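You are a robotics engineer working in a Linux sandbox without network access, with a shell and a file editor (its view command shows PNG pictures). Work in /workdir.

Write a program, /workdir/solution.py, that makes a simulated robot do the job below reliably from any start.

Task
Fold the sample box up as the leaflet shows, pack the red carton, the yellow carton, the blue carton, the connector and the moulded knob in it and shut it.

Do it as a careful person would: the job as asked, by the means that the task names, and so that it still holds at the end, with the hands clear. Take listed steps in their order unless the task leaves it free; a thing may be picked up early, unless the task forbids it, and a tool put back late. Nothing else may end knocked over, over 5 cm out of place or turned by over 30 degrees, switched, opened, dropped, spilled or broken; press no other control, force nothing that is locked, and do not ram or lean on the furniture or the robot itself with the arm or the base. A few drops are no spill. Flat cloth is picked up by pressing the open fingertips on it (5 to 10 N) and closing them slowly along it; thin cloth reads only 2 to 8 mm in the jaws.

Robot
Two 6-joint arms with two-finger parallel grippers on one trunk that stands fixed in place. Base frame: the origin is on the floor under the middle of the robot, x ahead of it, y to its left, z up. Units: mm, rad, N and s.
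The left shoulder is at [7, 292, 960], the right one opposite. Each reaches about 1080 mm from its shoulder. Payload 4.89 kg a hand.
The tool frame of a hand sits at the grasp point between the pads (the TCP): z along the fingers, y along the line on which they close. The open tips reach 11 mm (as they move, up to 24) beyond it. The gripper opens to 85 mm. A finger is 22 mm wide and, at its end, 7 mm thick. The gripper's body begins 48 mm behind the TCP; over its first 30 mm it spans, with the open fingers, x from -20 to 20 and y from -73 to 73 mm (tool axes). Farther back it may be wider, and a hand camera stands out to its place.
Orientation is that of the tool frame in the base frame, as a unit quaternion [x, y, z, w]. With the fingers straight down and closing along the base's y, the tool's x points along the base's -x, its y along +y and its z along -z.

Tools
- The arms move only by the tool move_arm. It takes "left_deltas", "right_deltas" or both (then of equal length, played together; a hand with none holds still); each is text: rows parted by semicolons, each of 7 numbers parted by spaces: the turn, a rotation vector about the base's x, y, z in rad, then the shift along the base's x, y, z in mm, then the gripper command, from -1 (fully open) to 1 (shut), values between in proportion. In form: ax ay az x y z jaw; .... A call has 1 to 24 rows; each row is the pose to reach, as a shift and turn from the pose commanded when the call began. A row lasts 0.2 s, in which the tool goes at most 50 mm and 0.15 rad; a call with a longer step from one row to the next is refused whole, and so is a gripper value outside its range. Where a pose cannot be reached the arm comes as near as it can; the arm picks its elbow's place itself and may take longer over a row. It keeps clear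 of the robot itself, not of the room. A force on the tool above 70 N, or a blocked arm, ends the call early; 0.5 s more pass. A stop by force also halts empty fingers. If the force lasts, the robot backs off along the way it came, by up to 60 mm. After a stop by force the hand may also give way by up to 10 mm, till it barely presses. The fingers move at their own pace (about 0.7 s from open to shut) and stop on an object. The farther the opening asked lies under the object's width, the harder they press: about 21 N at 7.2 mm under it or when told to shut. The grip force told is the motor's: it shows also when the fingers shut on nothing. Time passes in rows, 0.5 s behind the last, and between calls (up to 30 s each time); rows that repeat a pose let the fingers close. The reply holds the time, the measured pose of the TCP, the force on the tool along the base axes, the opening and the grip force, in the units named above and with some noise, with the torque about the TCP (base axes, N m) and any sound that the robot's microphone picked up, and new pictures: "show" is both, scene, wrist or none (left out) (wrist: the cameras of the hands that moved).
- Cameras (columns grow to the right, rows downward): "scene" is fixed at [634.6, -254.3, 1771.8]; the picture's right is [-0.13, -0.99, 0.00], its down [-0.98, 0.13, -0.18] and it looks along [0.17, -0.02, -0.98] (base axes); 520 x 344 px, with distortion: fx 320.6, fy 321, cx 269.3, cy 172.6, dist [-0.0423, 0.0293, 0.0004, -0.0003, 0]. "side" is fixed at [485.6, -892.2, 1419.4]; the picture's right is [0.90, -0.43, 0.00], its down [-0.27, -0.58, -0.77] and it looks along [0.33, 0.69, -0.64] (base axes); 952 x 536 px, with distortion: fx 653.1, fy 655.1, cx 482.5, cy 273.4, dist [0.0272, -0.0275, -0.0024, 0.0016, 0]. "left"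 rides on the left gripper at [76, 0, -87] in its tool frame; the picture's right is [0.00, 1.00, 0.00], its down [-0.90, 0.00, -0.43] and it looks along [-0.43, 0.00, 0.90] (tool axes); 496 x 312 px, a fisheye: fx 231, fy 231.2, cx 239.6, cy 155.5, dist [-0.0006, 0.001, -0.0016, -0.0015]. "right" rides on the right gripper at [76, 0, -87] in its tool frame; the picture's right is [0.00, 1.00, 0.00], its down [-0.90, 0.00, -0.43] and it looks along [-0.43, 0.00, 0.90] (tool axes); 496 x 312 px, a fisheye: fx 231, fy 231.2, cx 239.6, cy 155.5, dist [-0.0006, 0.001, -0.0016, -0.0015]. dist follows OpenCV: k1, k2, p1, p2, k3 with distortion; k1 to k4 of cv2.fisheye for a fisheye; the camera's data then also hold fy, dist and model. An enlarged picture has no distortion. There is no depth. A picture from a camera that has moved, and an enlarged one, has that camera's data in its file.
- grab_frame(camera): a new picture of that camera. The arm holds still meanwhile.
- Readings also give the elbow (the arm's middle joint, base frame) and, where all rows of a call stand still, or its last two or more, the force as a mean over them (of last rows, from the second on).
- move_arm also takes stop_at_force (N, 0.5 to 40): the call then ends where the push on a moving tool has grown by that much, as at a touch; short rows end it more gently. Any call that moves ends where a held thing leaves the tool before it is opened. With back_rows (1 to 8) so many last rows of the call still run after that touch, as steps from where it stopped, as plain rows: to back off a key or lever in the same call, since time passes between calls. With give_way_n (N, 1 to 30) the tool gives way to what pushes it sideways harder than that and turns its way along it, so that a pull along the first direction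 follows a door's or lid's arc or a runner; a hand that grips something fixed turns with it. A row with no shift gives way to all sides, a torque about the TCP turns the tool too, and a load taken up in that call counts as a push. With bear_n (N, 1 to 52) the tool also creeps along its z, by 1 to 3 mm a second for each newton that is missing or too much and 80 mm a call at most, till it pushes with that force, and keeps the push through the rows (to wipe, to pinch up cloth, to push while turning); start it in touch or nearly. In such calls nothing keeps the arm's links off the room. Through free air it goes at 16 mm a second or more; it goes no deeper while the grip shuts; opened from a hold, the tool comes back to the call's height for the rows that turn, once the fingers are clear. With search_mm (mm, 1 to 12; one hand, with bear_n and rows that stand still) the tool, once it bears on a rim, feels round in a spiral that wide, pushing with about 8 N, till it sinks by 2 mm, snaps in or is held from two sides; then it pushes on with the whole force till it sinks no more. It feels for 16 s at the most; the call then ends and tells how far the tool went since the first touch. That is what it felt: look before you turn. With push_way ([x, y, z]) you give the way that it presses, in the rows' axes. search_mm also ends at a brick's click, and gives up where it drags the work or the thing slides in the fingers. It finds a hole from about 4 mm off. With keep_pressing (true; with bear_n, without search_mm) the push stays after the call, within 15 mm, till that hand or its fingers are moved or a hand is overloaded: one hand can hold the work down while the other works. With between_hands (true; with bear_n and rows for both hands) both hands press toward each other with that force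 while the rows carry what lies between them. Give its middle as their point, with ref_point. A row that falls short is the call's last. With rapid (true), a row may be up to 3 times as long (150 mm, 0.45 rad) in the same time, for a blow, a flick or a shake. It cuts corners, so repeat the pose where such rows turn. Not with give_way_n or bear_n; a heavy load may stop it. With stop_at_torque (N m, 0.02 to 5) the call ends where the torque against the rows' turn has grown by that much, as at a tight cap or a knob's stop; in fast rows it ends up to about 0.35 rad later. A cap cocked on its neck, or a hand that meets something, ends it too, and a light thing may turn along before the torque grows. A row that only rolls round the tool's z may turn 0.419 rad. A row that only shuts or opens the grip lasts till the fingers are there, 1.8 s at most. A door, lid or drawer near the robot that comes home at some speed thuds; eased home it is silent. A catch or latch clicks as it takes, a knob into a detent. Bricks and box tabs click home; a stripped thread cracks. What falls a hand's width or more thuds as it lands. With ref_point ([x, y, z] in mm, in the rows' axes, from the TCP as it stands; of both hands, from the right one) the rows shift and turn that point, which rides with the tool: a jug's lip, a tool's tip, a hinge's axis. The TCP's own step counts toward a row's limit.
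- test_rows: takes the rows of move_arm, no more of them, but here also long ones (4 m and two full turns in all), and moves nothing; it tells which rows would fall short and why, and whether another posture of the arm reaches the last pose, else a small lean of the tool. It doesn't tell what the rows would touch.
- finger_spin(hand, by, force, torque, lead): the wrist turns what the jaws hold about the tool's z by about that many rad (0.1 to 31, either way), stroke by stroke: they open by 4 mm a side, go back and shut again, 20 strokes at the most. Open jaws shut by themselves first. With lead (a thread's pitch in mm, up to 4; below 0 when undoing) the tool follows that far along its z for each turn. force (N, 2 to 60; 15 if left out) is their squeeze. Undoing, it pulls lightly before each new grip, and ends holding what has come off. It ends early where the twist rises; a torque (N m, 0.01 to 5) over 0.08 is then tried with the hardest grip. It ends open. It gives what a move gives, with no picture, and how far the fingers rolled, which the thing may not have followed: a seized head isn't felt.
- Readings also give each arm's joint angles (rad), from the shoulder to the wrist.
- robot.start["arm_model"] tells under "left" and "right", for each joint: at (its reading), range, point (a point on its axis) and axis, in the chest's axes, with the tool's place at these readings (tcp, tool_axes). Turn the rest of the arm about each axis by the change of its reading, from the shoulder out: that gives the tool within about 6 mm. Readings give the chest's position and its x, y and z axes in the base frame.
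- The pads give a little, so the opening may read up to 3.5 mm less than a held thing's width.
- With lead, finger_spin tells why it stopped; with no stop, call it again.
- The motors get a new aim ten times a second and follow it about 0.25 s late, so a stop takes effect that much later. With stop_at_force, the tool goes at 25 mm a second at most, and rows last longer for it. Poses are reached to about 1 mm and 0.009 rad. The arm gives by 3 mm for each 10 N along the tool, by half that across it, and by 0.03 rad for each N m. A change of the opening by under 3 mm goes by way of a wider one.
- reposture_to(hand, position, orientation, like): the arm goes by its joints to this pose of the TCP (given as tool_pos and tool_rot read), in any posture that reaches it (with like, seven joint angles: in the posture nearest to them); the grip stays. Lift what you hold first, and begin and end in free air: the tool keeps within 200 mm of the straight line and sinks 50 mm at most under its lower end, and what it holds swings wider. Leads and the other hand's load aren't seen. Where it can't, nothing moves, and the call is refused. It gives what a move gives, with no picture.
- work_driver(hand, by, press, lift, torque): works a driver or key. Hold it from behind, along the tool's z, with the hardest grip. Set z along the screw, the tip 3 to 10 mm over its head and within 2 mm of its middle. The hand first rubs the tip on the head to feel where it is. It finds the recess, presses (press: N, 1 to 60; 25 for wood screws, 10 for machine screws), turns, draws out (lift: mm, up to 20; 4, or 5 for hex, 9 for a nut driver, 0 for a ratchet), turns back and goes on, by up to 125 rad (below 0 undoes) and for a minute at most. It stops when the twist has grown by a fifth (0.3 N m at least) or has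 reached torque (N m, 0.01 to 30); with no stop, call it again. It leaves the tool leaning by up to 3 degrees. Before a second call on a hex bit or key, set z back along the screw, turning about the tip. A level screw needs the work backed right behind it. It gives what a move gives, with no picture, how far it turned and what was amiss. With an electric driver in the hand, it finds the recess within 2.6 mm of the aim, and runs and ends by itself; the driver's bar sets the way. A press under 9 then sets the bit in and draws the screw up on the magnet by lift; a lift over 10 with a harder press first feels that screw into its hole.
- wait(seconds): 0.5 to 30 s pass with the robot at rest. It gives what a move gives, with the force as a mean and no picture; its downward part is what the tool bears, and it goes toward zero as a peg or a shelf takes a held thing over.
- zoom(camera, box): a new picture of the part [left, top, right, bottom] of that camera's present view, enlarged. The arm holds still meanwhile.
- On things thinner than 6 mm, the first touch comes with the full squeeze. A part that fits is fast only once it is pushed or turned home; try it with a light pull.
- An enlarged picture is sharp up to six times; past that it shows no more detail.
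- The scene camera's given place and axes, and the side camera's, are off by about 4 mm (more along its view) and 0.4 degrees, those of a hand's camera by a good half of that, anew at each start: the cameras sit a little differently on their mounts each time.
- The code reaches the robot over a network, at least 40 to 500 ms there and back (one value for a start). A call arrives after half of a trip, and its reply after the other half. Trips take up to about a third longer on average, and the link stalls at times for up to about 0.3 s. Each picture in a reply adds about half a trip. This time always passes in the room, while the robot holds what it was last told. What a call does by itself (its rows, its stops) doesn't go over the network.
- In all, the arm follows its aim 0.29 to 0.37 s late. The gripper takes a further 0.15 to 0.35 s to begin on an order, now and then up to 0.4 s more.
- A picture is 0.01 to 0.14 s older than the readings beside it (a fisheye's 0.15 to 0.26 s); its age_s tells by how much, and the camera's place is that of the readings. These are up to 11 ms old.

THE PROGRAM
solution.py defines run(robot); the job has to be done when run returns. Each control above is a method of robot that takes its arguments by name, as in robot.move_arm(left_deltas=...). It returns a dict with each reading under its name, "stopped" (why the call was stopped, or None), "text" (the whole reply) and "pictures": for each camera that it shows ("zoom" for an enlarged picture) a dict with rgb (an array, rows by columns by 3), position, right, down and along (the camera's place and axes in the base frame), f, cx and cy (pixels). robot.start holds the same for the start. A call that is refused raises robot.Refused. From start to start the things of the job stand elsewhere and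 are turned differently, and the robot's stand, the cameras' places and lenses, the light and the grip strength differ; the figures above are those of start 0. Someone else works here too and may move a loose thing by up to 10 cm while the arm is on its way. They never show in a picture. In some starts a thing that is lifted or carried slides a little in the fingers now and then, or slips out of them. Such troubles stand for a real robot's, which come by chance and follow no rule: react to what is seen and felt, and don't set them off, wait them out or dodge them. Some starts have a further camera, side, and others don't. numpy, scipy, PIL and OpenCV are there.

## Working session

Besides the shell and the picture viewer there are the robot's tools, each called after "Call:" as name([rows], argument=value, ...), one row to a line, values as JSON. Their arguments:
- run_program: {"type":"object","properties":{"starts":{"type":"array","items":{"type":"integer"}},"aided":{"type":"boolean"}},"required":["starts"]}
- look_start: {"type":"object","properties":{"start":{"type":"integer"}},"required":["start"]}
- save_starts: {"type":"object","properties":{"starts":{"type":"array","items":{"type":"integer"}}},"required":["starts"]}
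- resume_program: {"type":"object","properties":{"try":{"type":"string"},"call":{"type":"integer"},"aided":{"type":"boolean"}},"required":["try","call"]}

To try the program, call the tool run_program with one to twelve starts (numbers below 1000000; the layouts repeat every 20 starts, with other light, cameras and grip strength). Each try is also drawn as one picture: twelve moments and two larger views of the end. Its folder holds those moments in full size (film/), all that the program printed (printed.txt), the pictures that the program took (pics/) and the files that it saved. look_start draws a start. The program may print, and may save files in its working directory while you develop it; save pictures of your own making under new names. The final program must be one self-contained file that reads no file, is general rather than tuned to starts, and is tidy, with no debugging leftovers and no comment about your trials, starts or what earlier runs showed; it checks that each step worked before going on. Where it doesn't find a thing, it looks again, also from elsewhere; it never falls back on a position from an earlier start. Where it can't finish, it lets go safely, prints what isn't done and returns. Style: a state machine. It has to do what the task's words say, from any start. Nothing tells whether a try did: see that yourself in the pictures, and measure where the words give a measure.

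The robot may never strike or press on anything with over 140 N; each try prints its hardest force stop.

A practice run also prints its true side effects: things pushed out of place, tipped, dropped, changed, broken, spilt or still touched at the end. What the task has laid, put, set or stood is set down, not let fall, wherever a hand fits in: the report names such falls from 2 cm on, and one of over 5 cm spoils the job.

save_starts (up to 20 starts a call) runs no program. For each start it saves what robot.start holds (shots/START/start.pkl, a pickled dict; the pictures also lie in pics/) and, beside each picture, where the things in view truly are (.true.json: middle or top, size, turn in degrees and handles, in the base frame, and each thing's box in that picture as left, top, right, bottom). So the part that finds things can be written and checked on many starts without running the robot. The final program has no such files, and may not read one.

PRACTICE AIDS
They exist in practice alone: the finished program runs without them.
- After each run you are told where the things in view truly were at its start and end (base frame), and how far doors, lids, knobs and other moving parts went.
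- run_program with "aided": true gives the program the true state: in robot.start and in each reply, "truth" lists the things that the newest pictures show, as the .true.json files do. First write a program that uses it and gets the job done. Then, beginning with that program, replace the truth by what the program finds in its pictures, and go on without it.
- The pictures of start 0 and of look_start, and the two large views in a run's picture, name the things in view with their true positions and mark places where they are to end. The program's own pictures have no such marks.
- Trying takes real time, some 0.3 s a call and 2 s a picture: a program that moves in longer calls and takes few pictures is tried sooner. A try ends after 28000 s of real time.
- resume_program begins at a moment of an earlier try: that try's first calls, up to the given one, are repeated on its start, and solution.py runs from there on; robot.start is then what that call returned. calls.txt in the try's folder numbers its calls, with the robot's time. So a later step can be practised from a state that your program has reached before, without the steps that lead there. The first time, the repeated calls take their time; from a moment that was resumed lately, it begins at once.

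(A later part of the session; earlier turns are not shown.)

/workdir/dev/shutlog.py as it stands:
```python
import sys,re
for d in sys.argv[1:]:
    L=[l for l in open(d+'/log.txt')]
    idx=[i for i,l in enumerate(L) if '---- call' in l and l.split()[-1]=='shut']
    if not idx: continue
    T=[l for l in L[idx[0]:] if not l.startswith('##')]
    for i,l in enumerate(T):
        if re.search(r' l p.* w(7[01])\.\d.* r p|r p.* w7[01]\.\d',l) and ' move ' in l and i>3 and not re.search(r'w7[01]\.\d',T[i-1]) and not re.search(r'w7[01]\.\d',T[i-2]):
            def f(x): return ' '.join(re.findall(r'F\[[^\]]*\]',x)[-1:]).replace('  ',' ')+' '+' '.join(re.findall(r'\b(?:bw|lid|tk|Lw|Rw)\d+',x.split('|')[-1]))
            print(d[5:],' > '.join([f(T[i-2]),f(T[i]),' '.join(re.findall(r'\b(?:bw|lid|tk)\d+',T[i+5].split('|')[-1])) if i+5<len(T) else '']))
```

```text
truly, parts that move: sample box right front ear turns from 90 (shut) to 0 (open) degrees: -0 at the start, -2.7 to 139.1 on the way, 89.5 at the end; sample box right side turns from 90 (shut) to 0 (open) degrees: 0 at the start, 0 to 135.6 on the way, 89.3 at the end; sample box inner wall turns from 90 (shut) to 0 (open) degrees: 0 at the start, 0 to 123.4 on the way, 90.9 at the end; sample box wall top turns from 90 (shut) to 0 (open) degrees: -0 at the start, -0 to 90 on the way, 89.6 at the end; sample box front wall turns from 90 (shut) to 0 (open) degrees: -0 at the start, -0.6 to 91.6 on the way, 89.3 at the end; sample box left side turns from 90 (shut) to 0 (open) degrees: 0 at the start, 0 to 137.4 on the way, 89.3 at the end; sample box left front ear turns from 90 (shut) to 0 (open) degrees: -0 at the start, -4.9 to 144.7 on the way, 89.5 at the end; sample box left back ear turns from 90 (shut) to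 0 (open) degrees: 0 at the start, -6.5 to 158.4 on the way, 89.3 at the end
Trouble in packing the things: the blue carton is not in the jaws
The box is folded, packed and shut.

start 306: the program ran to its end; ended at 664 s after 241 calls; force stops 0; side effects: none; picture: runs/055_start306/film.png
truly, at the start (base frame, mm): sample box middle [764.0, -194.0, 741.0], turned -113.0 degrees; red carton middle [712.0, -459.0, 748.0], turned 6.0 degrees; sample box inside top [766.0, -195.0, 743.0], turned -113.0 degrees; yellow carton middle [814.0, -401.0, 748.0], turned -164.0 degrees; blue carton middle [951.0, -470.0, 748.0], turned -27.0 degrees; connector middle [730.0, 29.0, 748.0], turned 31.0 degrees; moulded knob middle [851.0, 14.0, 748.0], turned -86.0 degrees; sample box right front ear middle [643.0, -259.0, 741.0], turned to -0.0 degrees (shut 90.0, open 0.0); sample box left front ear middle [727.0, -62.0, 741.0], turned to -0.0 degrees (shut 90.0, open 0.0); sample box inner wall middle [642.0, -142.0, 741.0], turned to 0.0 degrees (shut 90.0, open 0.0); sample box wall top middle [664.0, -152.0, 741.0], turned to -0.0 degrees (shut 90.0, open 0.0); sample box right side middle [722.0, -293.0, 741.0], turned to 0.0 degrees (shut 90.0, open 0.0); sample box front wall middle [686.0, -161.0, 741.0], turned to -0.0 degrees (shut 90.0, open 0.0); sample box left side middle [806.0, -96.0, 741.0], turned to 0.0 degrees (shut 90.0, open 0.0)
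truly, at the end (base frame, mm): sample box middle [759.0, -170.0, 741.0], turned 90.0 degrees; red carton middle [736.0, -122.0, 751.0], turned 92.0 degrees; sample box inside top [757.0, -170.0, 743.0], turned 90.0 degrees; yellow carton middle [738.0, -171.0, 751.0], turned -90.0 degrees; blue carton middle [739.0, -223.0, 751.0], turned 91.0 degrees; connector middle [781.0, -141.0, 751.0], turned 91.0 degrees; moulded knob middle [781.0, -209.0, 751.0], turned -117.0 degrees; sample box left lid wing middle [754.0, -252.0, 766.0], turned to 92.8 degrees (shut 90.0, open 0.0); sample box right lid wing middle [753.0, -88.0, 766.0], turned to 87.3 degrees (shut 90.0, open 0.0); sample box left side middle [759.0, -257.0, 762.0], turned to 89.3 degrees (shut 90.0, open 0.0); sample box left back ear middle [698.0, -234.0, 762.0], turned to 89.3 degrees (shut 90.0, open 0.0); sample box right side middle [758.0, -84.0, 762.0], turned to 89.4 degrees (shut 90.0, open 0.0); sample box right back ear middle [697.0, -108.0, 762.0], turned to 89.3 degrees (shut 90.0, open 0.0); sample box lid middle [752.0, -170.0, 781.0], turned to 94.3 degrees (shut 90.0, open 0.0); sample box back wall middle [694.0, -171.0, 762.0], turned to 87.0 degrees (shut 90.0, open 0.0); sample box left front ear middle [820.0, -231.0, 762.0], turned to 89.5 degrees (shut 90.0, open 0.0)
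truly, parts that move: sample box right front ear turns from 90 (shut) to 0 (open) degrees: -0 at the start, -8.4 to 140.1 on the way, 89.5 at the end; sample box left front ear turns from 90 (shut) to 0 (open) degrees: -0 at the start, -9.8 to 139.1 on the way, 89.5 at the end; sample box inner wall turns from 90 (shut) to 0 (open) degrees: 0 at the start, 0 to 122 on the way, 90.4 at the end; sample box wall top turns from 90 (shut) to 0 (open) degrees: -0 at the start, -0 to 90.2 on the way, 90.2 at the end; sample box right side turns from 90 (shut) to 0 (open) degrees: 0 at the start, 0 to 138.3 on the way, 89.4 at the end; sample box front wall turns from 90 (shut) to 0 (open) degrees: -0 at the start, -0.2 to 91.6 on the way, 89.3 at the end; sample box left side turns from 90 (shut) to 0 (open) degrees: 0 at the start, -0.2 to 139.2 on the way, 89.3 at the end; sample box back wall turns from 90 (shut) to 0 (open) degrees: -0 at the start, -0.2 to 90.7 on the way, 87 at the end
Trouble in packing the things: the yellow carton has moved
The box is folded, packed and shut.

start 307: the program ran to its end; ended at 636 s after 237 calls; force stops 0; side effects: none; picture: runs/055_start307/film.png
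truly, at the start (base frame, mm): sample box middle [756.0, -293.0, 741.0], turned -61.0 degrees; red carton middle [835.0, -491.0, 748.0], turned -43.0 degrees; sample box inside top [758.0, -292.0, 743.0], turned -61.0 degrees; yellow carton middle [653.0, -489.0, 748.0], turned -42.0 degrees; blue carton middle [896.0, -422.0, 748.0], turned 158.0 degrees; connector middle [829.0, 10.0, 748.0], turned 12.0 degrees; moulded knob middle [869.0, -42.0, 748.0], turned 153.0 degrees; sample box inner wall middle [641.0, -357.0, 741.0], turned to 0.0 degrees (shut 90.0, open 0.0); sample box wall top middle [661.0, -345.0, 741.0], turned to -0.0 degrees (shut 90.0, open 0.0); sample box front wall middle [682.0, -334.0, 741.0], turned to -0.0 degrees (shut 90.0, open 0.0); sample box left front ear middle [629.0, -241.0, 741.0], turned to -0.0 degrees (shut 90.0, open 0.0); sample box right front ear middle [733.0, -428.0, 741.0], turned to -0.0 degrees (shut 90.0, open 0.0); sample box left back ear middle [778.0, -158.0, 741.0], turned to 0.0 degrees (shut 90.0, open 0.0); black thumb nut middle [812.0, 314.0, 754.0], turned -180.0 degrees; sample box left side middle [705.0, -199.0, 741.0], turned to 0.0 degrees (shut 90.0, open 0.0); spacer sleeve middle [863.0, 264.0, 756.0], turned -90.0 degrees
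truly, at the end (base frame, mm): sample box middle [758.0, -168.0, 741.0], turned 89.0 degrees; red carton middle [740.0, -119.0, 751.0], turned 89.0 degrees; sample box inside top [757.0, -168.0, 743.0], turned 89.0 degrees; yellow carton middle [740.0, -169.0, 751.0], turned 89.0 degrees; blue carton middle [739.0, -217.0, 751.0], turned -91.0 degrees; connector middle [783.0, -141.0, 751.0], turned 89.0 degrees; moulded knob middle [780.0, -210.0, 751.0], turned 122.0 degrees; sample box right lid wing middle [754.0, -86.0, 765.0], turned to 89.0 degrees (shut 90.0, open 0.0); sample box left lid wing middle [752.0, -250.0, 765.0], turned to 89.7 degrees (shut 90.0, open 0.0); sample box right side middle [759.0, -81.0, 762.0], turned to 89.5 degrees (shut 90.0, open 0.0); sample box left side middle [757.0, -255.0, 762.0], turned to 89.5 degrees (shut 90.0, open 0.0); sample box right back ear middle [698.0, -104.0, 762.0], turned to 89.3 degrees (shut 90.0, open 0.0); sample box left back ear middle [697.0, -231.0, 762.0], turned to 89.3 degrees (shut 90.0, open 0.0); sample box lid middle [751.0, -168.0, 780.0], turned to 95.0 degrees (shut 90.0, open 0.0); sample box left front ear middle [819.0, -230.0, 762.0], turned to 89.5 degrees (shut 90.0, open 0.0); sample box right front ear middle [820.0, -108.0, 762.0], turned to 89.5 degrees (shut 90.0, open 0.0)
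truly, parts that move: sample box inner wall turns from 90 (shut) to 0 (open) degrees: 0 at the start, 0 to 119.6 on the way, 90.6 at the end; sample box wall top turns from 90 (shut) to 0 (open) degrees: -0 at the start, -0 to 90 on the way, 90 at the end; sample box front wall turns from 90 (shut) to 0 (open) degrees: -0 at the start, -0.1 to 91.6 on the way, 89.3 at the end; sample box left front ear turns from 90 (shut) to 0 (open) degrees: -0 at the start, -7.2 to 141.1 on the way, 89.5 at the end; sample box right front ear turns from 90 (shut) to 0 (open) degrees: -0 at the start, -9.5 to 138.9 on the way, 89.5 at the end; sample box left back ear turns from 90 (shut) to 0 (open) degrees: 0 at the start, -7.2 to 159.9 on the way, 89.3 at the end; sample box left side turns from 90 (shut) to 0 (open) degrees: 0 at the start, -0.2 to 137.7 on the way, 89.5 at the end; sample box right side turns from 90 (shut) to 0 (open) degrees: 0 at the start, -0.1 to 138.9 on the way, 89.5 at the end
The box is folded, packed and shut.

start 309: the program ran to its end; ended at 778 s after 245 calls; force stops 0; side effects: none; picture: runs/055_start309/film.png
truly, at the start (base frame, mm): sample box middle [809.0, -278.0, 741.0], turned -86.0 degrees; red carton middle [885.0, -552.0, 748.0], turned -89.0 degrees; sample box inside top [811.0, -278.0, 743.0], turned -86.0 degrees; yellow carton middle [793.0, -528.0, 748.0], turned 176.0 degrees; blue carton middle [865.0, -454.0, 748.0], turned 109.0 degrees; connector middle [1034.0, -114.0, 748.0], turned 61.0 degrees; moulded knob middle [836.0, 54.0, 748.0], turned -164.0 degrees; sample box left front ear middle [715.0, -178.0, 741.0], turned to -0.0 degrees (shut 90.0, open 0.0); sample box right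 front ear middle [731.0, -391.0, 741.0], turned to -0.0 degrees (shut 90.0, open 0.0); sample box left side middle [801.0, -171.0, 741.0], turned to 0.0 degrees (shut 90.0, open 0.0); sample box inner wall middle [677.0, -288.0, 741.0], turned to 0.0 degrees (shut 90.0, open 0.0); sample box wall top middle [701.0, -287.0, 741.0], turned to -0.0 degrees (shut 90.0, open 0.0); sample box front wall middle [724.0, -285.0, 741.0], turned to -0.0 degrees (shut 90.0, open 0.0); black thumb nut middle [862.0, 264.0, 754.0], turned -180.0 degrees; spacer sleeve middle [913.0, 214.0, 756.0], turned -90.0 degrees; sample box left back ear middle [885.0, -165.0, 741.0], turned to 0.0 degrees (shut 90.0, open 0.0)
truly, at the end (base frame, mm): sample box middle [760.0, -172.0, 741.0], turned 89.0 degrees; red carton middle [739.0, -124.0, 751.0], turned 90.0 degrees; sample box inside top [758.0, -172.0, 743.0], turned 89.0 degrees; yellow carton middle [738.0, -172.0, 751.0], turned -91.0 degrees; blue carton middle [739.0, -222.0, 751.0], turned -91.0 degrees; connector middle [783.0, -146.0, 751.0], turned 90.0 degrees; moulded knob middle [783.0, -212.0, 751.0], turned 169.0 degrees; sample box right lid wing middle [756.0, -91.0, 766.0], turned to 91.0 degrees (shut 90.0, open 0.0); sample box left lid wing middle [754.0, -254.0, 766.0], turned to 90.0 degrees (shut 90.0, open 0.0); sample box right side middle [761.0, -86.0, 762.0], turned to 89.5 degrees (shut 90.0, open 0.0); sample box left side middle [759.0, -259.0, 762.0], turned to 89.5 degrees (shut 90.0, open 0.0); sample box right back ear middle [700.0, -108.0, 762.0], turned to 89.3 degrees (shut 90.0, open 0.0); sample box left back ear middle [698.0, -235.0, 762.0], turned to 89.3 degrees (shut 90.0, open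 0.0); sample box lid middle [753.0, -172.0, 781.0], turned to 94.4 degrees (shut 90.0, open 0.0); sample box right front ear middle [821.0, -112.0, 762.0], turned to 89.5 degrees (shut 90.0, open 0.0); sample box left front ear middle [820.0, -234.0, 762.0], turned to 89.5 degrees (shut 90.0, open 0.0)
truly, parts that move: sample box left front ear turns from 90 (shut) to 0 (open) degrees: -0 at the start, -8.6 to 140.8 on the way, 89.5 at the end; sample box right front ear turns from 90 (shut) to 0 (open) degrees: -0 at the start, -10.8 to 139.2 on the way, 89.5 at the end; sample box left side turns from 90 (shut) to 0 (open) degrees: 0 at the start, -0.2 to 138.4 on the way, 89.5 at the end; sample box inner wall turns from 90 (shut) to 0 (open) degrees: 0 at the start, 0 to 110.2 on the way, 88.7 at the end; sample box wall top turns from 90 (shut) to 0 (open) degrees: -0 at the start, -0 to 92 on the way, 91.9 at the end; sample box front wall turns from 90 (shut) to 0 (open) degrees: -0 at the start, -0.1 to 90.6 on the way, 89.3 at the end; sample box left back ear turns from 90 (shut) to 0 (open) degrees: 0 at the start, -8.6 to 162.3 on the way, 89.3 at the end; sample box right side turns from 90 (shut) to 0 (open) degrees: 0 at the start, 0 to 139.4 on the way, 89.5 at the end
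The box is folded, packed and shut.

start 310: the program ran to its end; ended at 667 s after 248 calls; force stops 0; side effects: none; picture: runs/055_start310/film.png
truly, at the start (base frame, mm): sample box middle [816.0, -285.0, 741.0], turned -72.0 degrees; red carton middle [767.0, -501.0, 748.0], turned -78.0 degrees; sample box inside top [818.0, -285.0, 743.0], turned -72.0 degrees; yellow carton middle [926.0, -453.0, 748.0], turned -95.0 degrees; blue carton middle [1041.0, -446.0, 748.0], turned 142.0 degrees; connector middle [771.0, -110.0, 748.0], turned 84.0 degrees; moulded knob middle [901.0, 16.0, 748.0], turned -141.0 degrees; sample box inner wall middle [691.0, -326.0, 741.0], turned to 0.0 degrees (shut 90.0, open 0.0); sample box wall top middle [713.0, -319.0, 741.0], turned to -0.0 degrees (shut 90.0, open 0.0); black thumb nut middle [862.0, 264.0, 754.0], turned -180.0 degrees; sample box left front ear middle [701.0, -210.0, 741.0], turned to -0.0 degrees (shut 90.0, open 0.0); sample box right front ear middle [767.0, -414.0, 741.0], turned to -0.0 degrees (shut 90.0, open 0.0); spacer sleeve middle [913.0, 214.0, 756.0], turned -90.0 degrees; sample box left side middle [783.0, -184.0, 741.0], turned to 0.0 degrees (shut 90.0, open 0.0); sample box front wall middle [736.0, -312.0, 741.0], turned to -0.0 degrees (shut 90.0, open 0.0); sample box left back ear middle [863.0, -158.0, 741.0], turned to 0.0 degrees (shut 90.0, open 0.0)
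truly, at the end (base frame, mm): sample box middle [758.0, -170.0, 741.0], turned 89.0 degrees; red carton middle [738.0, -120.0, 751.0], turned 89.0 degrees; sample box inside top [756.0, -169.0, 743.0], turned 89.0 degrees; yellow carton middle [739.0, -170.0, 751.0], turned -89.0 degrees; blue carton middle [739.0, -220.0, 751.0], turned -90.0 degrees; connector middle [780.0, -142.0, 751.0], turned 90.0 degrees; moulded knob middle [785.0, -210.0, 751.0], turned -172.0 degrees; sample box left lid wing middle [752.0, -252.0, 765.0], turned to 89.0 degrees (shut 90.0, open 0.0); sample box right lid wing middle [754.0, -87.0, 765.0], turned to 89.3 degrees (shut 90.0, open 0.0); sample box left side middle [757.0, -256.0, 762.0], turned to 89.6 degrees (shut 90.0, open 0.0); sample box right side middle [759.0, -83.0, 762.0], turned to 89.6 degrees (shut 90.0, open 0.0); sample box right back ear middle [698.0, -106.0, 762.0], turned to 89.3 degrees (shut 90.0, open 0.0); sample box left back ear middle [696.0, -232.0, 762.0], turned to 89.3 degrees (shut 90.0, open 0.0); sample box lid middle [751.0, -169.0, 780.0], turned to 95.3 degrees (shut 90.0, open 0.0); sample box left front ear middle [818.0, -231.0, 762.0], turned to 89.5 degrees (shut 90.0, open 0.0); sample box right front ear middle [820.0, -109.0, 762.0], turned to 89.5 degrees (shut 90.0, open 0.0)
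truly, parts that move: sample box inner wall turns from 90 (shut) to 0 (open) degrees: 0 at the start, 0 to 123.4 on the way, 91.4 at the end; sample box wall top turns from 90 (shut) to 0 (open) degrees: -0 at the start, -0 to 89.7 on the way, 89.2 at the end; sample box left front ear turns from 90 (shut) to 0 (open) degrees: -0 at the start, -2.6 to 139.8 on the way, 89.5 at the end; sample box right front ear turns from 90 (shut) to 0 (open) degrees: -0 at the start, -10 to 137.8 on the way, 89.5 at the end; sample box left side turns from 90 (shut) to 0 (open) degrees: 0 at the start, -0.2 to 135.6 on the way, 89.6 at the end; sample box front wall turns from 90 (shut) to 0 (open) degrees: -0 at the start, -0.1 to 91.6 on the way, 89.4 at the end; sample box left back ear turns from 90 (shut) to 0 (open) degrees: 0 at the start, -2.6 to 159.8 on the way, 89.3 at the end; sample box right side turns from 90 (shut) to 0 (open) degrees: 0 at the start, -0.1 to 139.3 on the way, 89.6 at the end
The box is folded, packed and shut.

start 311: the program ran to its end; ended at 743 s after 230 calls; force stops 0; side effects: none; picture: runs/055_start311/film.png
truly, at the start (base frame, mm): sample box middle [746.0, -198.0, 741.0], turned -105.0 degrees; red carton middle [849.0, -391.0, 748.0], turned -39.0 degrees; sample box inside top [748.0, -198.0, 743.0], turned -105.0 degrees; yellow carton middle [920.0, -407.0, 748.0], turned -94.0 degrees; blue carton middle [687.0, -492.0, 748.0], turned -179.0 degrees; connector middle [754.0, 22.0, 748.0], turned 46.0 degrees; moulded knob middle [666.0, 25.0, 748.0], turned 123.0 degrees; sample box left front ear middle [690.0, -73.0, 741.0], turned to -0.0 degrees (shut 90.0, open 0.0); sample box right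 front ear middle [636.0, -280.0, 741.0], turned to -0.0 degrees (shut 90.0, open 0.0); sample box left side middle [774.0, -94.0, 741.0], turned to 0.0 degrees (shut 90.0, open 0.0); sample box inner wall middle [619.0, -165.0, 741.0], turned to 0.0 degrees (shut 90.0, open 0.0); sample box right side middle [719.0, -302.0, 741.0], turned to 0.0 degrees (shut 90.0, open 0.0); sample box wall top middle [641.0, -171.0, 741.0], turned to -0.0 degrees (shut 90.0, open 0.0); sample box front wall middle [664.0, -177.0, 741.0], turned to -0.0 degrees (shut 90.0, open 0.0); sample box left back ear middle [855.0, -116.0, 741.0], turned to 0.0 degrees (shut 90.0, open 0.0); sample box right back ear middle [801.0, -323.0, 741.0], turned to 0.0 degrees (shut 90.0, open 0.0)
truly, at the end (base frame, mm): sample box middle [759.0, -172.0, 741.0], turned 90.0 degrees; red carton middle [739.0, -125.0, 751.0], turned 90.0 degrees; sample box inside top [758.0, -172.0, 743.0], turned 90.0 degrees; yellow carton middle [741.0, -174.0, 751.0], turned -90.0 degrees; blue carton middle [739.0, -225.0, 751.0], turned -90.0 degrees; connector middle [783.0, -144.0, 751.0], turned 90.0 degrees; moulded knob middle [781.0, -211.0, 751.0], turned 93.0 degrees; sample box right lid wing middle [755.0, -90.0, 765.0], turned to 87.3 degrees (shut 90.0, open 0.0); sample box left lid wing middle [754.0, -253.0, 765.0], turned to 95.8 degrees (shut 90.0, open 0.0); sample box right side middle [760.0, -86.0, 762.0], turned to 89.5 degrees (shut 90.0, open 0.0); sample box left side middle [759.0, -259.0, 762.0], turned to 89.5 degrees (shut 90.0, open 0.0); sample box right back ear middle [699.0, -109.0, 762.0], turned to 89.4 degrees (shut 90.0, open 0.0); sample box left back ear middle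 [698.0, -235.0, 762.0], turned to 89.3 degrees (shut 90.0, open 0.0); sample box lid middle [752.0, -172.0, 780.0], turned to 94.9 degrees (shut 90.0, open 0.0); sample box right front ear middle [820.0, -112.0, 762.0], turned to 89.5 degrees (shut 90.0, open 0.0); sample box left front ear middle [820.0, -234.0, 762.0], turned to 89.5 degrees (shut 90.0, open 0.0)
truly, parts that move: sample box left front ear turns from 90 (shut) to 0 (open) degrees: -0 at the start, -9.2 to 139.7 on the way, 89.5 at the end; sample box right front ear turns from 90 (shut) to 0 (open) degrees: -0 at the start, -12.2 to 145.8 on the way, 89.5 at the end; sample box left side turns from 90 (shut) to 0 (open) degrees: 0 at the start, -0.2 to 138.7 on the way, 89.5 at the end; sample box inner wall turns from 90 (shut) to 0 (open) degrees: 0 at the start, 0 to 109.6 on the way, 89.8 at the end; sample box right side turns from 90 (shut) to 0 (open) degrees: 0 at the start, -0.1 to 140.1 on the way, 89.5 at the end; sample box wall top turns from 90 (shut) to 0 (open) degrees: -0 at the start, -0 to 90.8 on the way, 90.8 at the end; sample box front wall turns from 90 (shut) to 0 (open) degrees: -0 at the start, -0.1 to 90.9 on the way, 89.3 at the end; sample box left back ear turns from 90 (shut) to 0 (open) degrees: 0 at the start, -9.2 to 163.9 on the way, 89.3 at the end
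The box is folded, packed and shut.

start 317: the program ran to its end; ended at 637 s after 235 calls; force stops 0; side effects: none; picture: runs/055_start317/film.png
truly, at the start (base frame, mm): sample box middle [779.0, -195.0, 741.0], turned -98.0 degrees; red carton middle [966.0, -483.0, 748.0], turned 134.0 degrees; sample box inside top [781.0, -195.0, 743.0], turned -98.0 degrees; yellow carton middle [852.0, -369.0, 748.0], turned 16.0 degrees; blue carton middle [634.0, -397.0, 748.0], turned -112.0 degrees; connector middle [927.0, -50.0, 748.0], turned 100.0 degrees; moulded knob middle [857.0, -13.0, 748.0], turned -24.0 degrees; sample box left front ear middle [708.0, -77.0, 741.0], turned to -0.0 degrees (shut 90.0, open 0.0); sample box left side middle [794.0, -88.0, 741.0], turned to 0.0 degrees (shut 90.0, open 0.0); sample box inner wall middle [648.0, -176.0, 741.0], turned to 0.0 degrees (shut 90.0, open 0.0); sample box wall top middle [672.0, -180.0, 741.0], turned to -0.0 degrees (shut 90.0, open 0.0); sample box front wall middle [695.0, -183.0, 741.0], turned to -0.0 degrees (shut 90.0, open 0.0); sample box left back ear middle [877.0, -100.0, 741.0], turned to 0.0 degrees (shut 90.0, open 0.0); sample box right front ear middle [679.0, -289.0, 741.0], turned to -0.0 degrees (shut 90.0, open 0.0); sample box back wall middle [863.0, -206.0, 741.0], turned to -0.0 degrees (shut 90.0, open 0.0); spacer sleeve middle [863.0, 264.0, 756.0], turned -90.0 degrees
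truly, at the end (base frame, mm): sample box middle [756.0, -172.0, 741.0], turned 90.0 degrees; red carton middle [736.0, -124.0, 751.0], turned -90.0 degrees; sample box inside top [755.0, -172.0, 743.0], turned 90.0 degrees; yellow carton middle [737.0, -173.0, 751.0], turned 90.0 degrees; blue carton middle [738.0, -221.0, 751.0], turned -89.0 degrees; connector middle [779.0, -144.0, 751.0], turned 91.0 degrees; moulded knob middle [781.0, -209.0, 751.0], turned -53.0 degrees; sample box right lid wing middle [751.0, -90.0, 765.0], turned to 87.4 degrees (shut 90.0, open 0.0); sample box left lid wing middle [752.0, -254.0, 765.0], turned to 90.0 degrees (shut 90.0, open 0.0); sample box right side middle [756.0, -86.0, 762.0], turned to 89.6 degrees (shut 90.0, open 0.0); sample box left side middle [757.0, -259.0, 762.0], turned to 89.7 degrees (shut 90.0, open 0.0); sample box left back ear middle [696.0, -236.0, 762.0], turned to 89.3 degrees (shut 90.0, open 0.0); sample box right back ear middle [695.0, -109.0, 762.0], turned to 89.3 degrees (shut 90.0, open 0.0); sample box lid middle [749.0, -172.0, 780.0], turned to 95.4 degrees (shut 90.0, open 0.0); sample box back wall middle [691.0, -173.0, 762.0], turned to 87.1 degrees (shut 90.0, open 0.0); sample box right front ear middle [817.0, -111.0, 762.0], turned to 89.5 degrees (shut 90.0, open 0.0)
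truly, parts that move: sample box left front ear turns from 90 (shut) to 0 (open) degrees: -0 at the start, -7.6 to 142.4 on the way, 89.5 at the end; sample box left side turns from 90 (shut) to 0 (open) degrees: 0 at the start, -0.2 to 137.8 on the way, 89.7 at the end; sample box inner wall turns from 90 (shut) to 0 (open) degrees: 0 at the start, 0 to 123.3 on the way, 91 at the end; sample box wall top turns from 90 (shut) to 0 (open) degrees: -0 at the start, -0 to 89.7 on the way, 89.6 at the end; sample box front wall turns from 90 (shut) to 0 (open) degrees: -0 at the start, -0.1 to 91.5 on the way, 89.3 at the end; sample box left back ear turns from 90 (shut) to 0 (open) degrees: 0 at the start, -7.5 to 165.5 on the way, 89.3 at the end; sample box right front ear turns from 90 (shut) to 0 (open) degrees: -0 at the start, -10.6 to 138.7 on the way, 89.5 at the end; sample box back wall turns from 90 (shut) to 0 (open) degrees: -0 at the start, -0.2 to 90.8 on the way, 87.1 at the end
Trouble in packing the things: the blue carton has moved
The box is folded, packed and shut.
```

```bash
cd /workdir; python3 dev/shutlog.py runs/055_* | cut -c1-150; for r in runs/055_*; do echo -n "${r:14} "; grep -A3 -- "---- call.*front_wall" $r/log.txt | grep "look" | head -1 | sed 's/.*true//; s/cpu.*//' | tr -d '\n'; echo -n " | pack:"; grep -A3 -- "---- call.*pack" $r/log.txt | grep "look" | head -1 | sed 's/.*true//; s/cpu.*//; s/Ls.*RF[0-9]*//' | tr -d '\n';  echo -n " | wt before press "; grep -B2 -- "---- call.*press_front" $r/log.txt | grep -o "wt[0-9]*" | tail -1; done; grep -h "HELP\|SETBACK" runs/055_*/log.txt | cut -c1-150; for r in runs/055_*; do grep -- "---- call" $r/log.txt | awk '{print $6}' | uniq -c | awk '{printf "%s%d ",substr($2,1,5),$1}'; echo; done
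```

```text
055_start301 F[-0.2 -0.6 2. ] bw90 lid43 tk56 Lw93 Rw92 > F[ 1.2 -0.2 2. ] bw90 lid68 tk56 Lw93 Rw88 > bw87 lid72 tk110
055_start302 F[-0.6 0.  2.8] bw90 lid43 tk57 Lw94 Rw90 > F[-0.2 0.2 -0.4] bw91 lid68 tk57 Lw89 Rw90 > bw86 lid72 tk109
055_start303 F[-0.4 -0.1 1.4] bw90 lid42 tk46 Lw90 Rw89 > F[0.5 0.4 0.8] bw91 lid67 tk53 Lw90 Rw89 > bw89 lid69 tk114
055_start304 F[-2. -1. -0.2] bw91 lid42 tk52 Lw90 Rw89 > F[ 0.4 -1.  0.5] bw90 lid66 tk56 Lw90 Rw86 > bw87 lid72 tk111
055_start305 F[-0.6 -0.4 0.4] bw90 lid43 tk60 Lw90 Rw89 > F[1.2 0.2 0.8] bw90 lid66 tk68 Lw90 Rw88 > bw87 lid70 tk110
055_start306 F[-0.3 -0.1 1.5] bw90 lid41 tk47 Lw93 Rw87 > F[ 0.2 -1.3 1.5] bw90 lid66 tk58 Lw93 Rw87 > bw86 lid72 tk110
055_start307 F[-1.3 -0.5 3. ] bw90 lid42 tk48 Lw90 Rw94 > F[0.5 0.5 1.1] bw91 lid67 tk52 Lw90 Rw89 > bw86 lid74 tk111
055_start309 F[-1.4 -0.3 2.5] bw90 lid42 tk50 Lw90 Rw93 > F[-0.4 0.3 0.4] bw90 lid67 tk57 Lw90 Rw91 > bw89 lid71 tk112
055_start310 F[-0.7 -0.5 1.3] bw90 lid42 tk46 Lw89 Rw90 > F[ 1.1 -0.5 1. ] bw90 lid66 tk53 Lw89 Rw90 > bw87 lid72 tk108
055_start311 F[-0.2 -0.3 2.5] bw90 lid42 tk56 Lw96 Rw88 > F[-0.1 -0.8 1.3] bw90 lid66 tk58 Lw96 Rw87 > bw86 lid72 tk110
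055_start317 F[0. 0.7 1.3] bw91 lid42 tk51 Lw90 Rw87 > F[-0.3 -0.5 1.1] bw90 lid66 tk54 Lw90 Rw87 > bw89 lid70 tk112
300  Ls74 Rs81 LF78 RF77 LB92 RB91  | pack:  LB92 RB90 fw89 wt82 iw97 bw39 tk44 Lw90 Rw90  | wt before press wt79
301  Ls73 Rs82 LF81 RF80 LB94 RB94  | pack:  LB94 RB94 fw89 wt87 iw92 bw39 tk56 Lw93 Rw88  | wt before press wt84
302  Ls81 Rs75 LF79 RF80 LB93 RB92  | pack:  LB93 RB91 fw89 wt83 iw96 bw38 tk57 Lw89 Rw90  | wt before press wt80
303  Ls73 Rs81 LF82 RF78 LB94 RB91  | pack:  LB94 RB90 fw89 wt86 iw93 bw39 tk42 Lw90 Rw89  | wt before press wt83
304  Ls72 Rs81 LF81 RF76 LB92 RB90  | pack:  LB92 RB90 fw89 wt83 iw96 bw39 tk47 Lw90 Rw86  | wt before press wt79
305  Ls74 Rs79 LF80 RF77 LB92 RB92  | pack:  LB92 RB92 fw89 wt84 iw95 bw38 tk60 Lw90 Rw88  | wt before press wt80
306  Ls75 Rs81 LF77 RF78 LB93 RB92  | pack:  LB93 RB91 fw89 wt83 iw96 bw40 tk46 Lw93 Rw87  | wt before press wt79
307  Ls74 Rs81 LF80 RF78 LB92 RB91  | pack:  LB92 RB91 fw89 wt84 iw95 bw40 tk44 Lw90 Rw89  | wt before press wt81
309  Ls75 Rs82 LF79 RF78 LB95 RB92  | pack:  LB95 RB92 fw89 wt87 iw92 bw39 tk45 Lw90 Rw91  | wt before press wt84
310  Ls74 Rs81 LF77 RF76 LB92 RB93  | pack:  LB92 RB93 fw89 wt84 iw95 bw37 tk41 Lw89 Rw90  | wt before press wt80
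311  Ls74 Rs82 LF80 RF82 LB96 RB94  | pack:  LB96 RB93 fw89 wt86 iw93 bw39 tk55 Lw96 Rw87  | wt before press wt83
317  Ls74 Rs81 LF79 RF77 LB96 RB92  | pack:  LB96 RB92 fw89 wt84 iw95 bw37 tk44 Lw90 Rw87  | wt before press wt80
## SETBACK Setback('stopped in row 8 (right hand): the held thing left the tool; the commanded pose is now the measured one') [1705, 1320, 1156, 264]
## SETBACK Setback('stopped in row 15 (right hand): the held thing left the tool; the commanded pose is now the measured one') [1705, 1497, 1411, 264]
## SETBACK Setback('stopped in row 8 (left hand): the held thing left the tool; the commanded pose is now the measured one') [1705, 1497, 1411, 264]
## SETBACK Setback('the yellow carton has moved') [1705, 1489, 1392]
## SETBACK Setback('the blue carton is not in the jaws') [1705, 1489, 1402]
## SETBACK Setback('the yellow carton has moved') [1705, 1489, 1392]
## SETBACK Setback('the blue carton has moved') [1705, 1489, 1392]
find1 calib1 make_1 sides4 ears3 front3 turn_3 lid_f4 back_3 pack6 shut3 press1 
find1 calib1 make_1 sides3 ears3 front3 turn_2 lid_f4 back_3 pack7 shut3 press1 
find1 calib1 make_1 sides4 ears3 front3 turn_2 lid_f4 back_3 pack8 shut3 press1 
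find1 calib1 make_1 sides3 ears3 front3 turn_2 lid_f4 back_3 pack7 shut3 press1 
find1 calib1 make_1 sides3 ears3 front3 turn_2 lid_f4 back_3 pack6 shut3 press1 
find1 calib1 make_1 sides3 ears3 front3 turn_2 lid_f4 back_3 pack7 shut3 press1 
find1 calib1 make_1 sides4 ears3 front3 turn_2 lid_f4 back_3 pack7 shut3 press1 
find1 calib1 make_1 sides4 ears3 front3 turn_2 lid_f4 back_3 pack6 shut3 press1 
find1 calib1 make_1 sides3 ears3 front3 turn_2 lid_f4 back_3 pack7 shut3 press1 
find1 calib1 make_2 sides4 ears3 front3 turn_2 lid_f4 back_3 pack6 shut3 press1 
find1 calib1 make_1 sides3 ears3 front3 turn_2 lid_f4 back_3 pack6 shut3 press1 
find1 calib1 make_1 sides3 ears3 front3 turn_2 lid_f4 back_3 pack7 shut3 press1 
```

```bash
cd /workdir && f() { grep -B$2 -A$3 "SETBACK" runs/055_start$1/log.txt | sed 's/Ls8[89] Rs8[89] LF[89][09] RF[89][09] //g; s/LB[0-9]* RB[0-9]* //g; s/ q6 -\?[0-9]*//g; s/; the commanded.*|/|/; s/| fw.*//; s/| Ls.*//; s/size (42, 30, 17)//' | cut -c1-170; echo; }; f 305 9 12; f 302 3 16; f 300 3 5
```

```text
## 156 fit v56 q0.71 yellow carton [ 657.  -168.6  742.7]  err [1.  0.4] 0 tilt 0
157 move t 440.2 r p[ 656.1 -431.4  938.9] F[-1.   0.8 -0.5] w60.3  
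## 157 search v57 right q0.50 blue carton [ 690.8 -434.2  739.7]  err [ 1.8 -0.2] 0 tilt 0
## 157 fit v58 q0.50 blue carton [ 690.6 -434.2  739.7]  err [ 1.6 -0.2] 0 tilt 0
158 move t 442.9 r p[ 694.6 -434.8  804.8] F[0.2 0.4 0.5] w50.4  
## 158 fit v59 q0.64 blue carton [ 689.8 -434.5  739.7]  err [ 0.8 -0.5] 0 tilt 0
159 move t 444.5 r p[ 686.8 -434.9  764.2] F[ 0.1 -0.8  0.4] w50.4  
160 move t 446.2 r p[ 690.1 -435.2  743.2] F[0.2 0.2 0.5] w50.4  
161 move t 447.8 r p[ 689.4 -434.5  743.1] F[ 0.   0.5 -0.5] w0.0  
## SETBACK Setback('the blue carton is not in the jaws') [1705, 1489, 1402]
162 move t 449.3 r p[ 689.2 -434.8  743.2] F[0.1 0.4 0. ] w42.3  
163 move t 450.6 r p[ 689.4 -434.3  786.1] F[ 0.5 -0.8 -0.4] w42.3  
164 move t 451.9 l p[ 442.  207. 1066.] F[-0.4  0.4  0. ] w0.1 r p[ 692.7 -434.7  913.2] F[0.  0.3 0.2] w42.3  
## ---- call 164 t452 pack
165 move t 455.7 l p[576.1 -62.6 917.3] F[-1.   0.6  0.1] w0.1 r p[ 571.5 -275.5  915.8] F[-0.1 -0.1  0.7] w0.0  
## 165 look v60 q0.83 err [ 0.1 -1.3] -0.2 z739.7 | seen fw89 wt89 iw89 bw38 tk54 Lw93 Rw86 | true fw89 wt84 iw95 bw39 tk60 Lw90 Rw88 cpu0.2
166 move t 459.5 l p[ 446.   208.7 1061.2] F[ 0.6 -0.2 -0.2] w0.1  
167 move t 462.4 r p[ 650.8 -177.8  937.9] F[-0.8 -0.5  0.3] w60.4  
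## 167 search v61 right q0.76 red carton [ 660.  -117.3  742.7]  err [1.  0.7] 0 tilt 0
## 167 fit v62 q0.76 red carton [ 660.2 -117.2  742.7]  err [1.2 0.8] 0 tilt 0
## 167 search v63 right q0.73 yellow carton [ 657.2 -168.3  742.7]  err [1.2 0.7] 0 tilt 0
## 167 fit v64 q0.73 yellow carton [ 657.  -168.5  742.7]  err [1.  0.5] 0 tilt 0

156 move t 488.0 l p[917.6 304.7 744.6] F[0.4 0.3 0.2] w50.8  
157 move t 489.9 l p[917.8 304.5 744.3] F[0.3 0.2 1.3] w29.3  
158 move t 492.3 l p[772.3 253.  794.1] F[0.1 0.4 0.5] w0.0 stopped in row 8 (left hand): the held thing left the tool
## SETBACK Setback('stopped in row 8 (left hand): the held thing left the tool; the commanded pose is now the measured one') [1705, 1497, 1411, 264]
159 move t 494.1 l p[771.6 252.5 795.1] F[ 0.7  0.1 -0.3] w41.4  
160 move t 495.6 l p[773.2 253.2 840.5] F[ 0.7 -0.8 -0.3] w41.4  
161 move t 497.1 l p[772.3 254.  918.1] F[-0.5  0.5  0.1] w41.4 r p[ 337.9  -78.4 1044.9] F[-0.8 -1.  -0.4] w0.0  
## ---- call 161 t497 pack
162 move t 502.1 l p[456.2 361.1 918.3] F[-0.5  0.   0.2] w0.1 r p[607.1 209.5 918.9] F[ 0.8  0.2 -0.1] w0.0  
## 162 look v54 q0.71 err [ 0.3 -0.9] 0.0 z739.7 | seen fw89 wt89 iw89 bw40 lid-2 tk53 Lw92 Rw89 | true fw89 wt83 iw96 bw38 tk57 Lw89 Rw90 cpu0.2
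163 move t 507.5 r p[ 338.9  -79.8 1042.3] F[ 0.4  0.6 -0.1] w0.0  
164 move t 510.1 l p[589.2 339.1 936.1] F[ 0.  -0.3  0.2] w59.8  
## 164 search v55 left q0.71 red carton [617.5 280.8 742.7]  err [ 0.5 -1.2] 0 tilt 0
## 164 fit v56 q0.71 red carton [617.4 280.8 742.7]  err [ 0.4 -1.2] 0 tilt 0
165 move t 513.5 l p[885.  310.1 940.9] F[ 0.5 -0.7  0.3] w59.8  
## 165 search v57 left q0.54 yellow carton [886.1 291.8 739.7]  err [ 0.1 -0.2] 2 tilt 0
## 165 fit v58 q0.54 yellow carton [886.  291.8 739.7]  err [-0.  -0.2] 2 tilt 0
166 move t 516.9 l p[883.  289.9 804.6] F[ 0.  -0.5  0. ] w50.5  
## 166 fit v59 q0.15 yellow carton [880.4 282.7 739.7]  err [39.4 19.7] 2 tilt 0
## SETBACK Setback('the yellow carton has moved') [1705, 1489, 1392]
167 move t 518.7 l p[885.5 289.7 915.3] F[ 0.5 -0.1 -0.8] w50.5 r p[ 338.5  -79.9 1042.6] F[ 0.6 -0.3  0.2] w0.0  
## ---- call 167 t519 pack
168 move t 523.6 l p[457.5 361.8 918.5] F[-0.7 -0.3 -0.6] w0.0 r p[610.2 208.2 916.6] F[-0.4  0.   0.7] w0.0  
## 168 look v60 q0.68 err [ 0.2 -0.7] -0.1 z739.7 | seen fw89 wt89 iw89 bw41 lid-2 tk52 Lw92 Rw89 | true fw89 wt83 iw96 bw38 tk57 Lw89 Rw90 cpu0.2
169 move t 529.1 r p[ 334.3  -78.  1043.3] F[-0.5  0.1 -0.9] w0.0  
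170 move t 531.6 l p[585.7 337.3 939.7] F[ 0.2  0.3 -0.3] w60.6  
## 170 search v61 left q0.71 red carton [617.2 281.  742.7]  err [ 0.2 -1. ] 0 tilt 0
## 170 fit v62 q0.71 red carton [617.2 281.  742.7]  err [ 0.2 -1. ] 0 tilt 0
171 move t 535.1 l p[857.1 298.7 939.2] F[ 0.1 -0.1 -0.4] w60.7  
## 171 search v63 left q0.56 yellow carton [841.6 262.3 739.7]  err [ 0.6 -0.7] -2 tilt 0
## 171 fit v64 q0.57 yellow carton [841.6 262.2 739.7]  err [ 0.6 -0.8] 0 tilt 0
172 move t 538.4 l p[842.4 261.5 802. ] F[-0.1  0.1  0. ] w50.3  
## 172 fit v65 q0.75 yellow carton [841.6 262.5 739.7]  err [ 0.6 -0.5] 0 tilt 0
173 move t 540.4 l p[840.4 262.6 764.4] F[ 0.5 -0.7  0.4] w50.3  
174 move t 542.3 l p[842.  263.8 745. ] F[-0.4 -0.8 -1. ] w50.3  
175 move t 544.2 l p[841.9 263.6 744.9] F[-0.2 -0.4  0.4] w29.5  

## 90 guard v33 gain -2531 ok true shift [-0.2  0.7]
91 move t 257.4 r p[ 619.8 -197.1  754. ] F[ 0.6 -0.1  0.9] w9.6  
92 move t 259.7 r p[ 624.5 -161.4  784. ] F[-0.8  0.   0.4] w0.2 stopped in row 8 (right hand): the held thing left the tool
## SETBACK Setback('stopped in row 8 (right hand): the held thing left the tool; the commanded pose is now the measured one') [1705, 1320, 1156, 264]
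93 move t 261.3 r p[ 625.1 -161.4  783.9] F[-0.9  0.1  0.6] w53.1  
94 move t 262.7 r p[ 622.1 -160.8  830.7] F[ 0.5  0.5 -0.5] w53.1  
95 move t 263.7 l p[ 410.9  154.5 1061.6] F[ 0.4 -0.3  0. ] w0.0 r p[ 622.5 -161.8  849.6] F[-0.2  0.6 -0.3] w53.1  
## ---- call 95 t264 turn_round
96 move t 267.3 l p[615.  -86.7 898.8] F[1.6 0.4 0. ] w0.0 r p[ 614.8 -302.7  899.4] F[-0.4  0.6 -0.5] w0.0  
```

```bash
cd /workdir && cp -r src src_055 && ./mk.sh src/motion.py src/model.py src/vision.py src/paths.py src/job.py && awk 'length>120{print FILENAME":"FNR": "length": "$0}' src/*.py; wc solution.py; python3 -m pyflakes solution.py 2>&1 | head; grep -n "#" solution.py | cut -c1-140
```

```text
src/job.py:250: 123:         """Slides the flat blank through the frames with a fingertip pressed on each back ear, or as near it as it gets."""
src/job.py:254: 122:         ahead = [Frame(first + 1.1 * (f.point(0, 84) - first), start.yaw + 1.2 * wrap(f.yaw - start.yaw)) for f in frames]
src/job.py:515: 122:                 at = lambda lean: [Pose(thing.point(0, 0, 4 + 0.2 * np.linalg.norm(lean)) + 0.1 * lean, yaw, lean, width)]
src/job.py:636: 121:         self.put(hand, name, grip, [(thing.origin, 30)] if self.is_inside(name) else stations + [(gate, 40), (gate, 52)],
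src/job.py:671: 123:         arms.move({hand: [behind] + push + [lid_cradle(box, s, 42, 38, 36, 20, 4), lid_cradle(box, s, 43, 50, 36, 16, 4)]},
src/job.py:676: 121:         arms.move({helper: [wall_pinch(box, -s, 31, 20)] * 3 + [wall_pinch(box, -s, 45, 20).shifted(box.way(-12 * s, 0)),
src/job.py:677: 125:                                                                 wall_pinch(box, -s, 80, 20).shifted(box.way(-90 * s, -10))]})
src/job.py:679: 124:         arms.move({hand: [lid_cradle(box, s, lid, 50, *x) for lid, *x in ((48, 38, 17, 4), (53, 40, 18, 3), (58, 42, 19, 2),
src/model.py:31: 123:                                                                  (109, 134.7), (115.2, 148.3), (115.2, 204), (81.8, 217)]))
src/motion.py:245: 122:             reply = self.call('move_arm', **deltas, **options, **({'show': show} if show and first + 24 >= count else {}))
src/vision.py:228: 140:     clear = ndimage.minimum_filter1d(view.shows(pixels), 9, axis=0) & (ndimage.maximum_filter1d(sample(view.card, pixels), 7, axis=0) < 0.5)
 1598  9926 82477 solution.py
python3.13: No module named pyflakes
24:# ---------------------------------------------------------------- geometry
78:# ---------------------------------------------------------------- moving
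80:# The wrist's greatest distance from the shoulder, and its least from the shoulder's axis.
279:# ---------------------------------------------------------------- the box and the things to pack
313:# The creases that stay as they are once the front wall's tabs are home.
393:# ---------------------------------------------------------------- seeing
463:            # The fingers are dark too, but belong to far larger patches.
544:        # The card's face ends at its nearer rim; its cut edge, where seen, is darker and counts in part.
681:        # A label covers all but the rim of a carton's top.
748:# ---------------------------------------------------------------- paths on the box
749:# s is +1 or -1: the side of the box, along its u, from which a hand works.
863:# ---------------------------------------------------------------- the job
866:# How far the middle of the floor lies from the table's front edge while these parts are folded.
869:# For the front ears and the back ones: how far they are bent, for how many seconds, and what they spring back to.
870:# A back ear that stands out would jam the back wall.
872:# Where each thing goes in the box: u, v and the turn of its length.
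892:    # ------------------------------------------------------------ getting about
958:    # ------------------------------------------------------------ looking
1038:    # ------------------------------------------------------------ states: getting ready
1084:        # The wrists, leaning out over the sides, need room toward the trunk and within the table's right end.
1113:        # The fingertips go further than the blank is to go, as they slip on the card.
1155:        # Lifted, the box is held tilted so that its lid stays clear of the table.
1168:        # The arm gives outward under load; aiming inward keeps the box from tipping.
1187:    # ------------------------------------------------------------ states: folding
1262:        # The holder keeps a side wall upright, so that its ear stops the front wall.
1287:        # Where the tabs drag on the floor, a lower grip has more leverage.
1293:        # The holder changes over and presses on the wall's top like a thumb.
1343:        # The wrist leans far out over its side; turning the box keeps it away from the table's right end.
1360:    # ------------------------------------------------------------ states: packing
1375:                # A leaning finger's lower corner needs room over the table.
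1492:        # The thing travels low and round the raised lid.
1501:    # ------------------------------------------------------------ states: shutting
1535:        # The helper changes to behind the back wall, out of the way of the wings.
1545:        # Bending the tuck pushes the box back against the helper.
```

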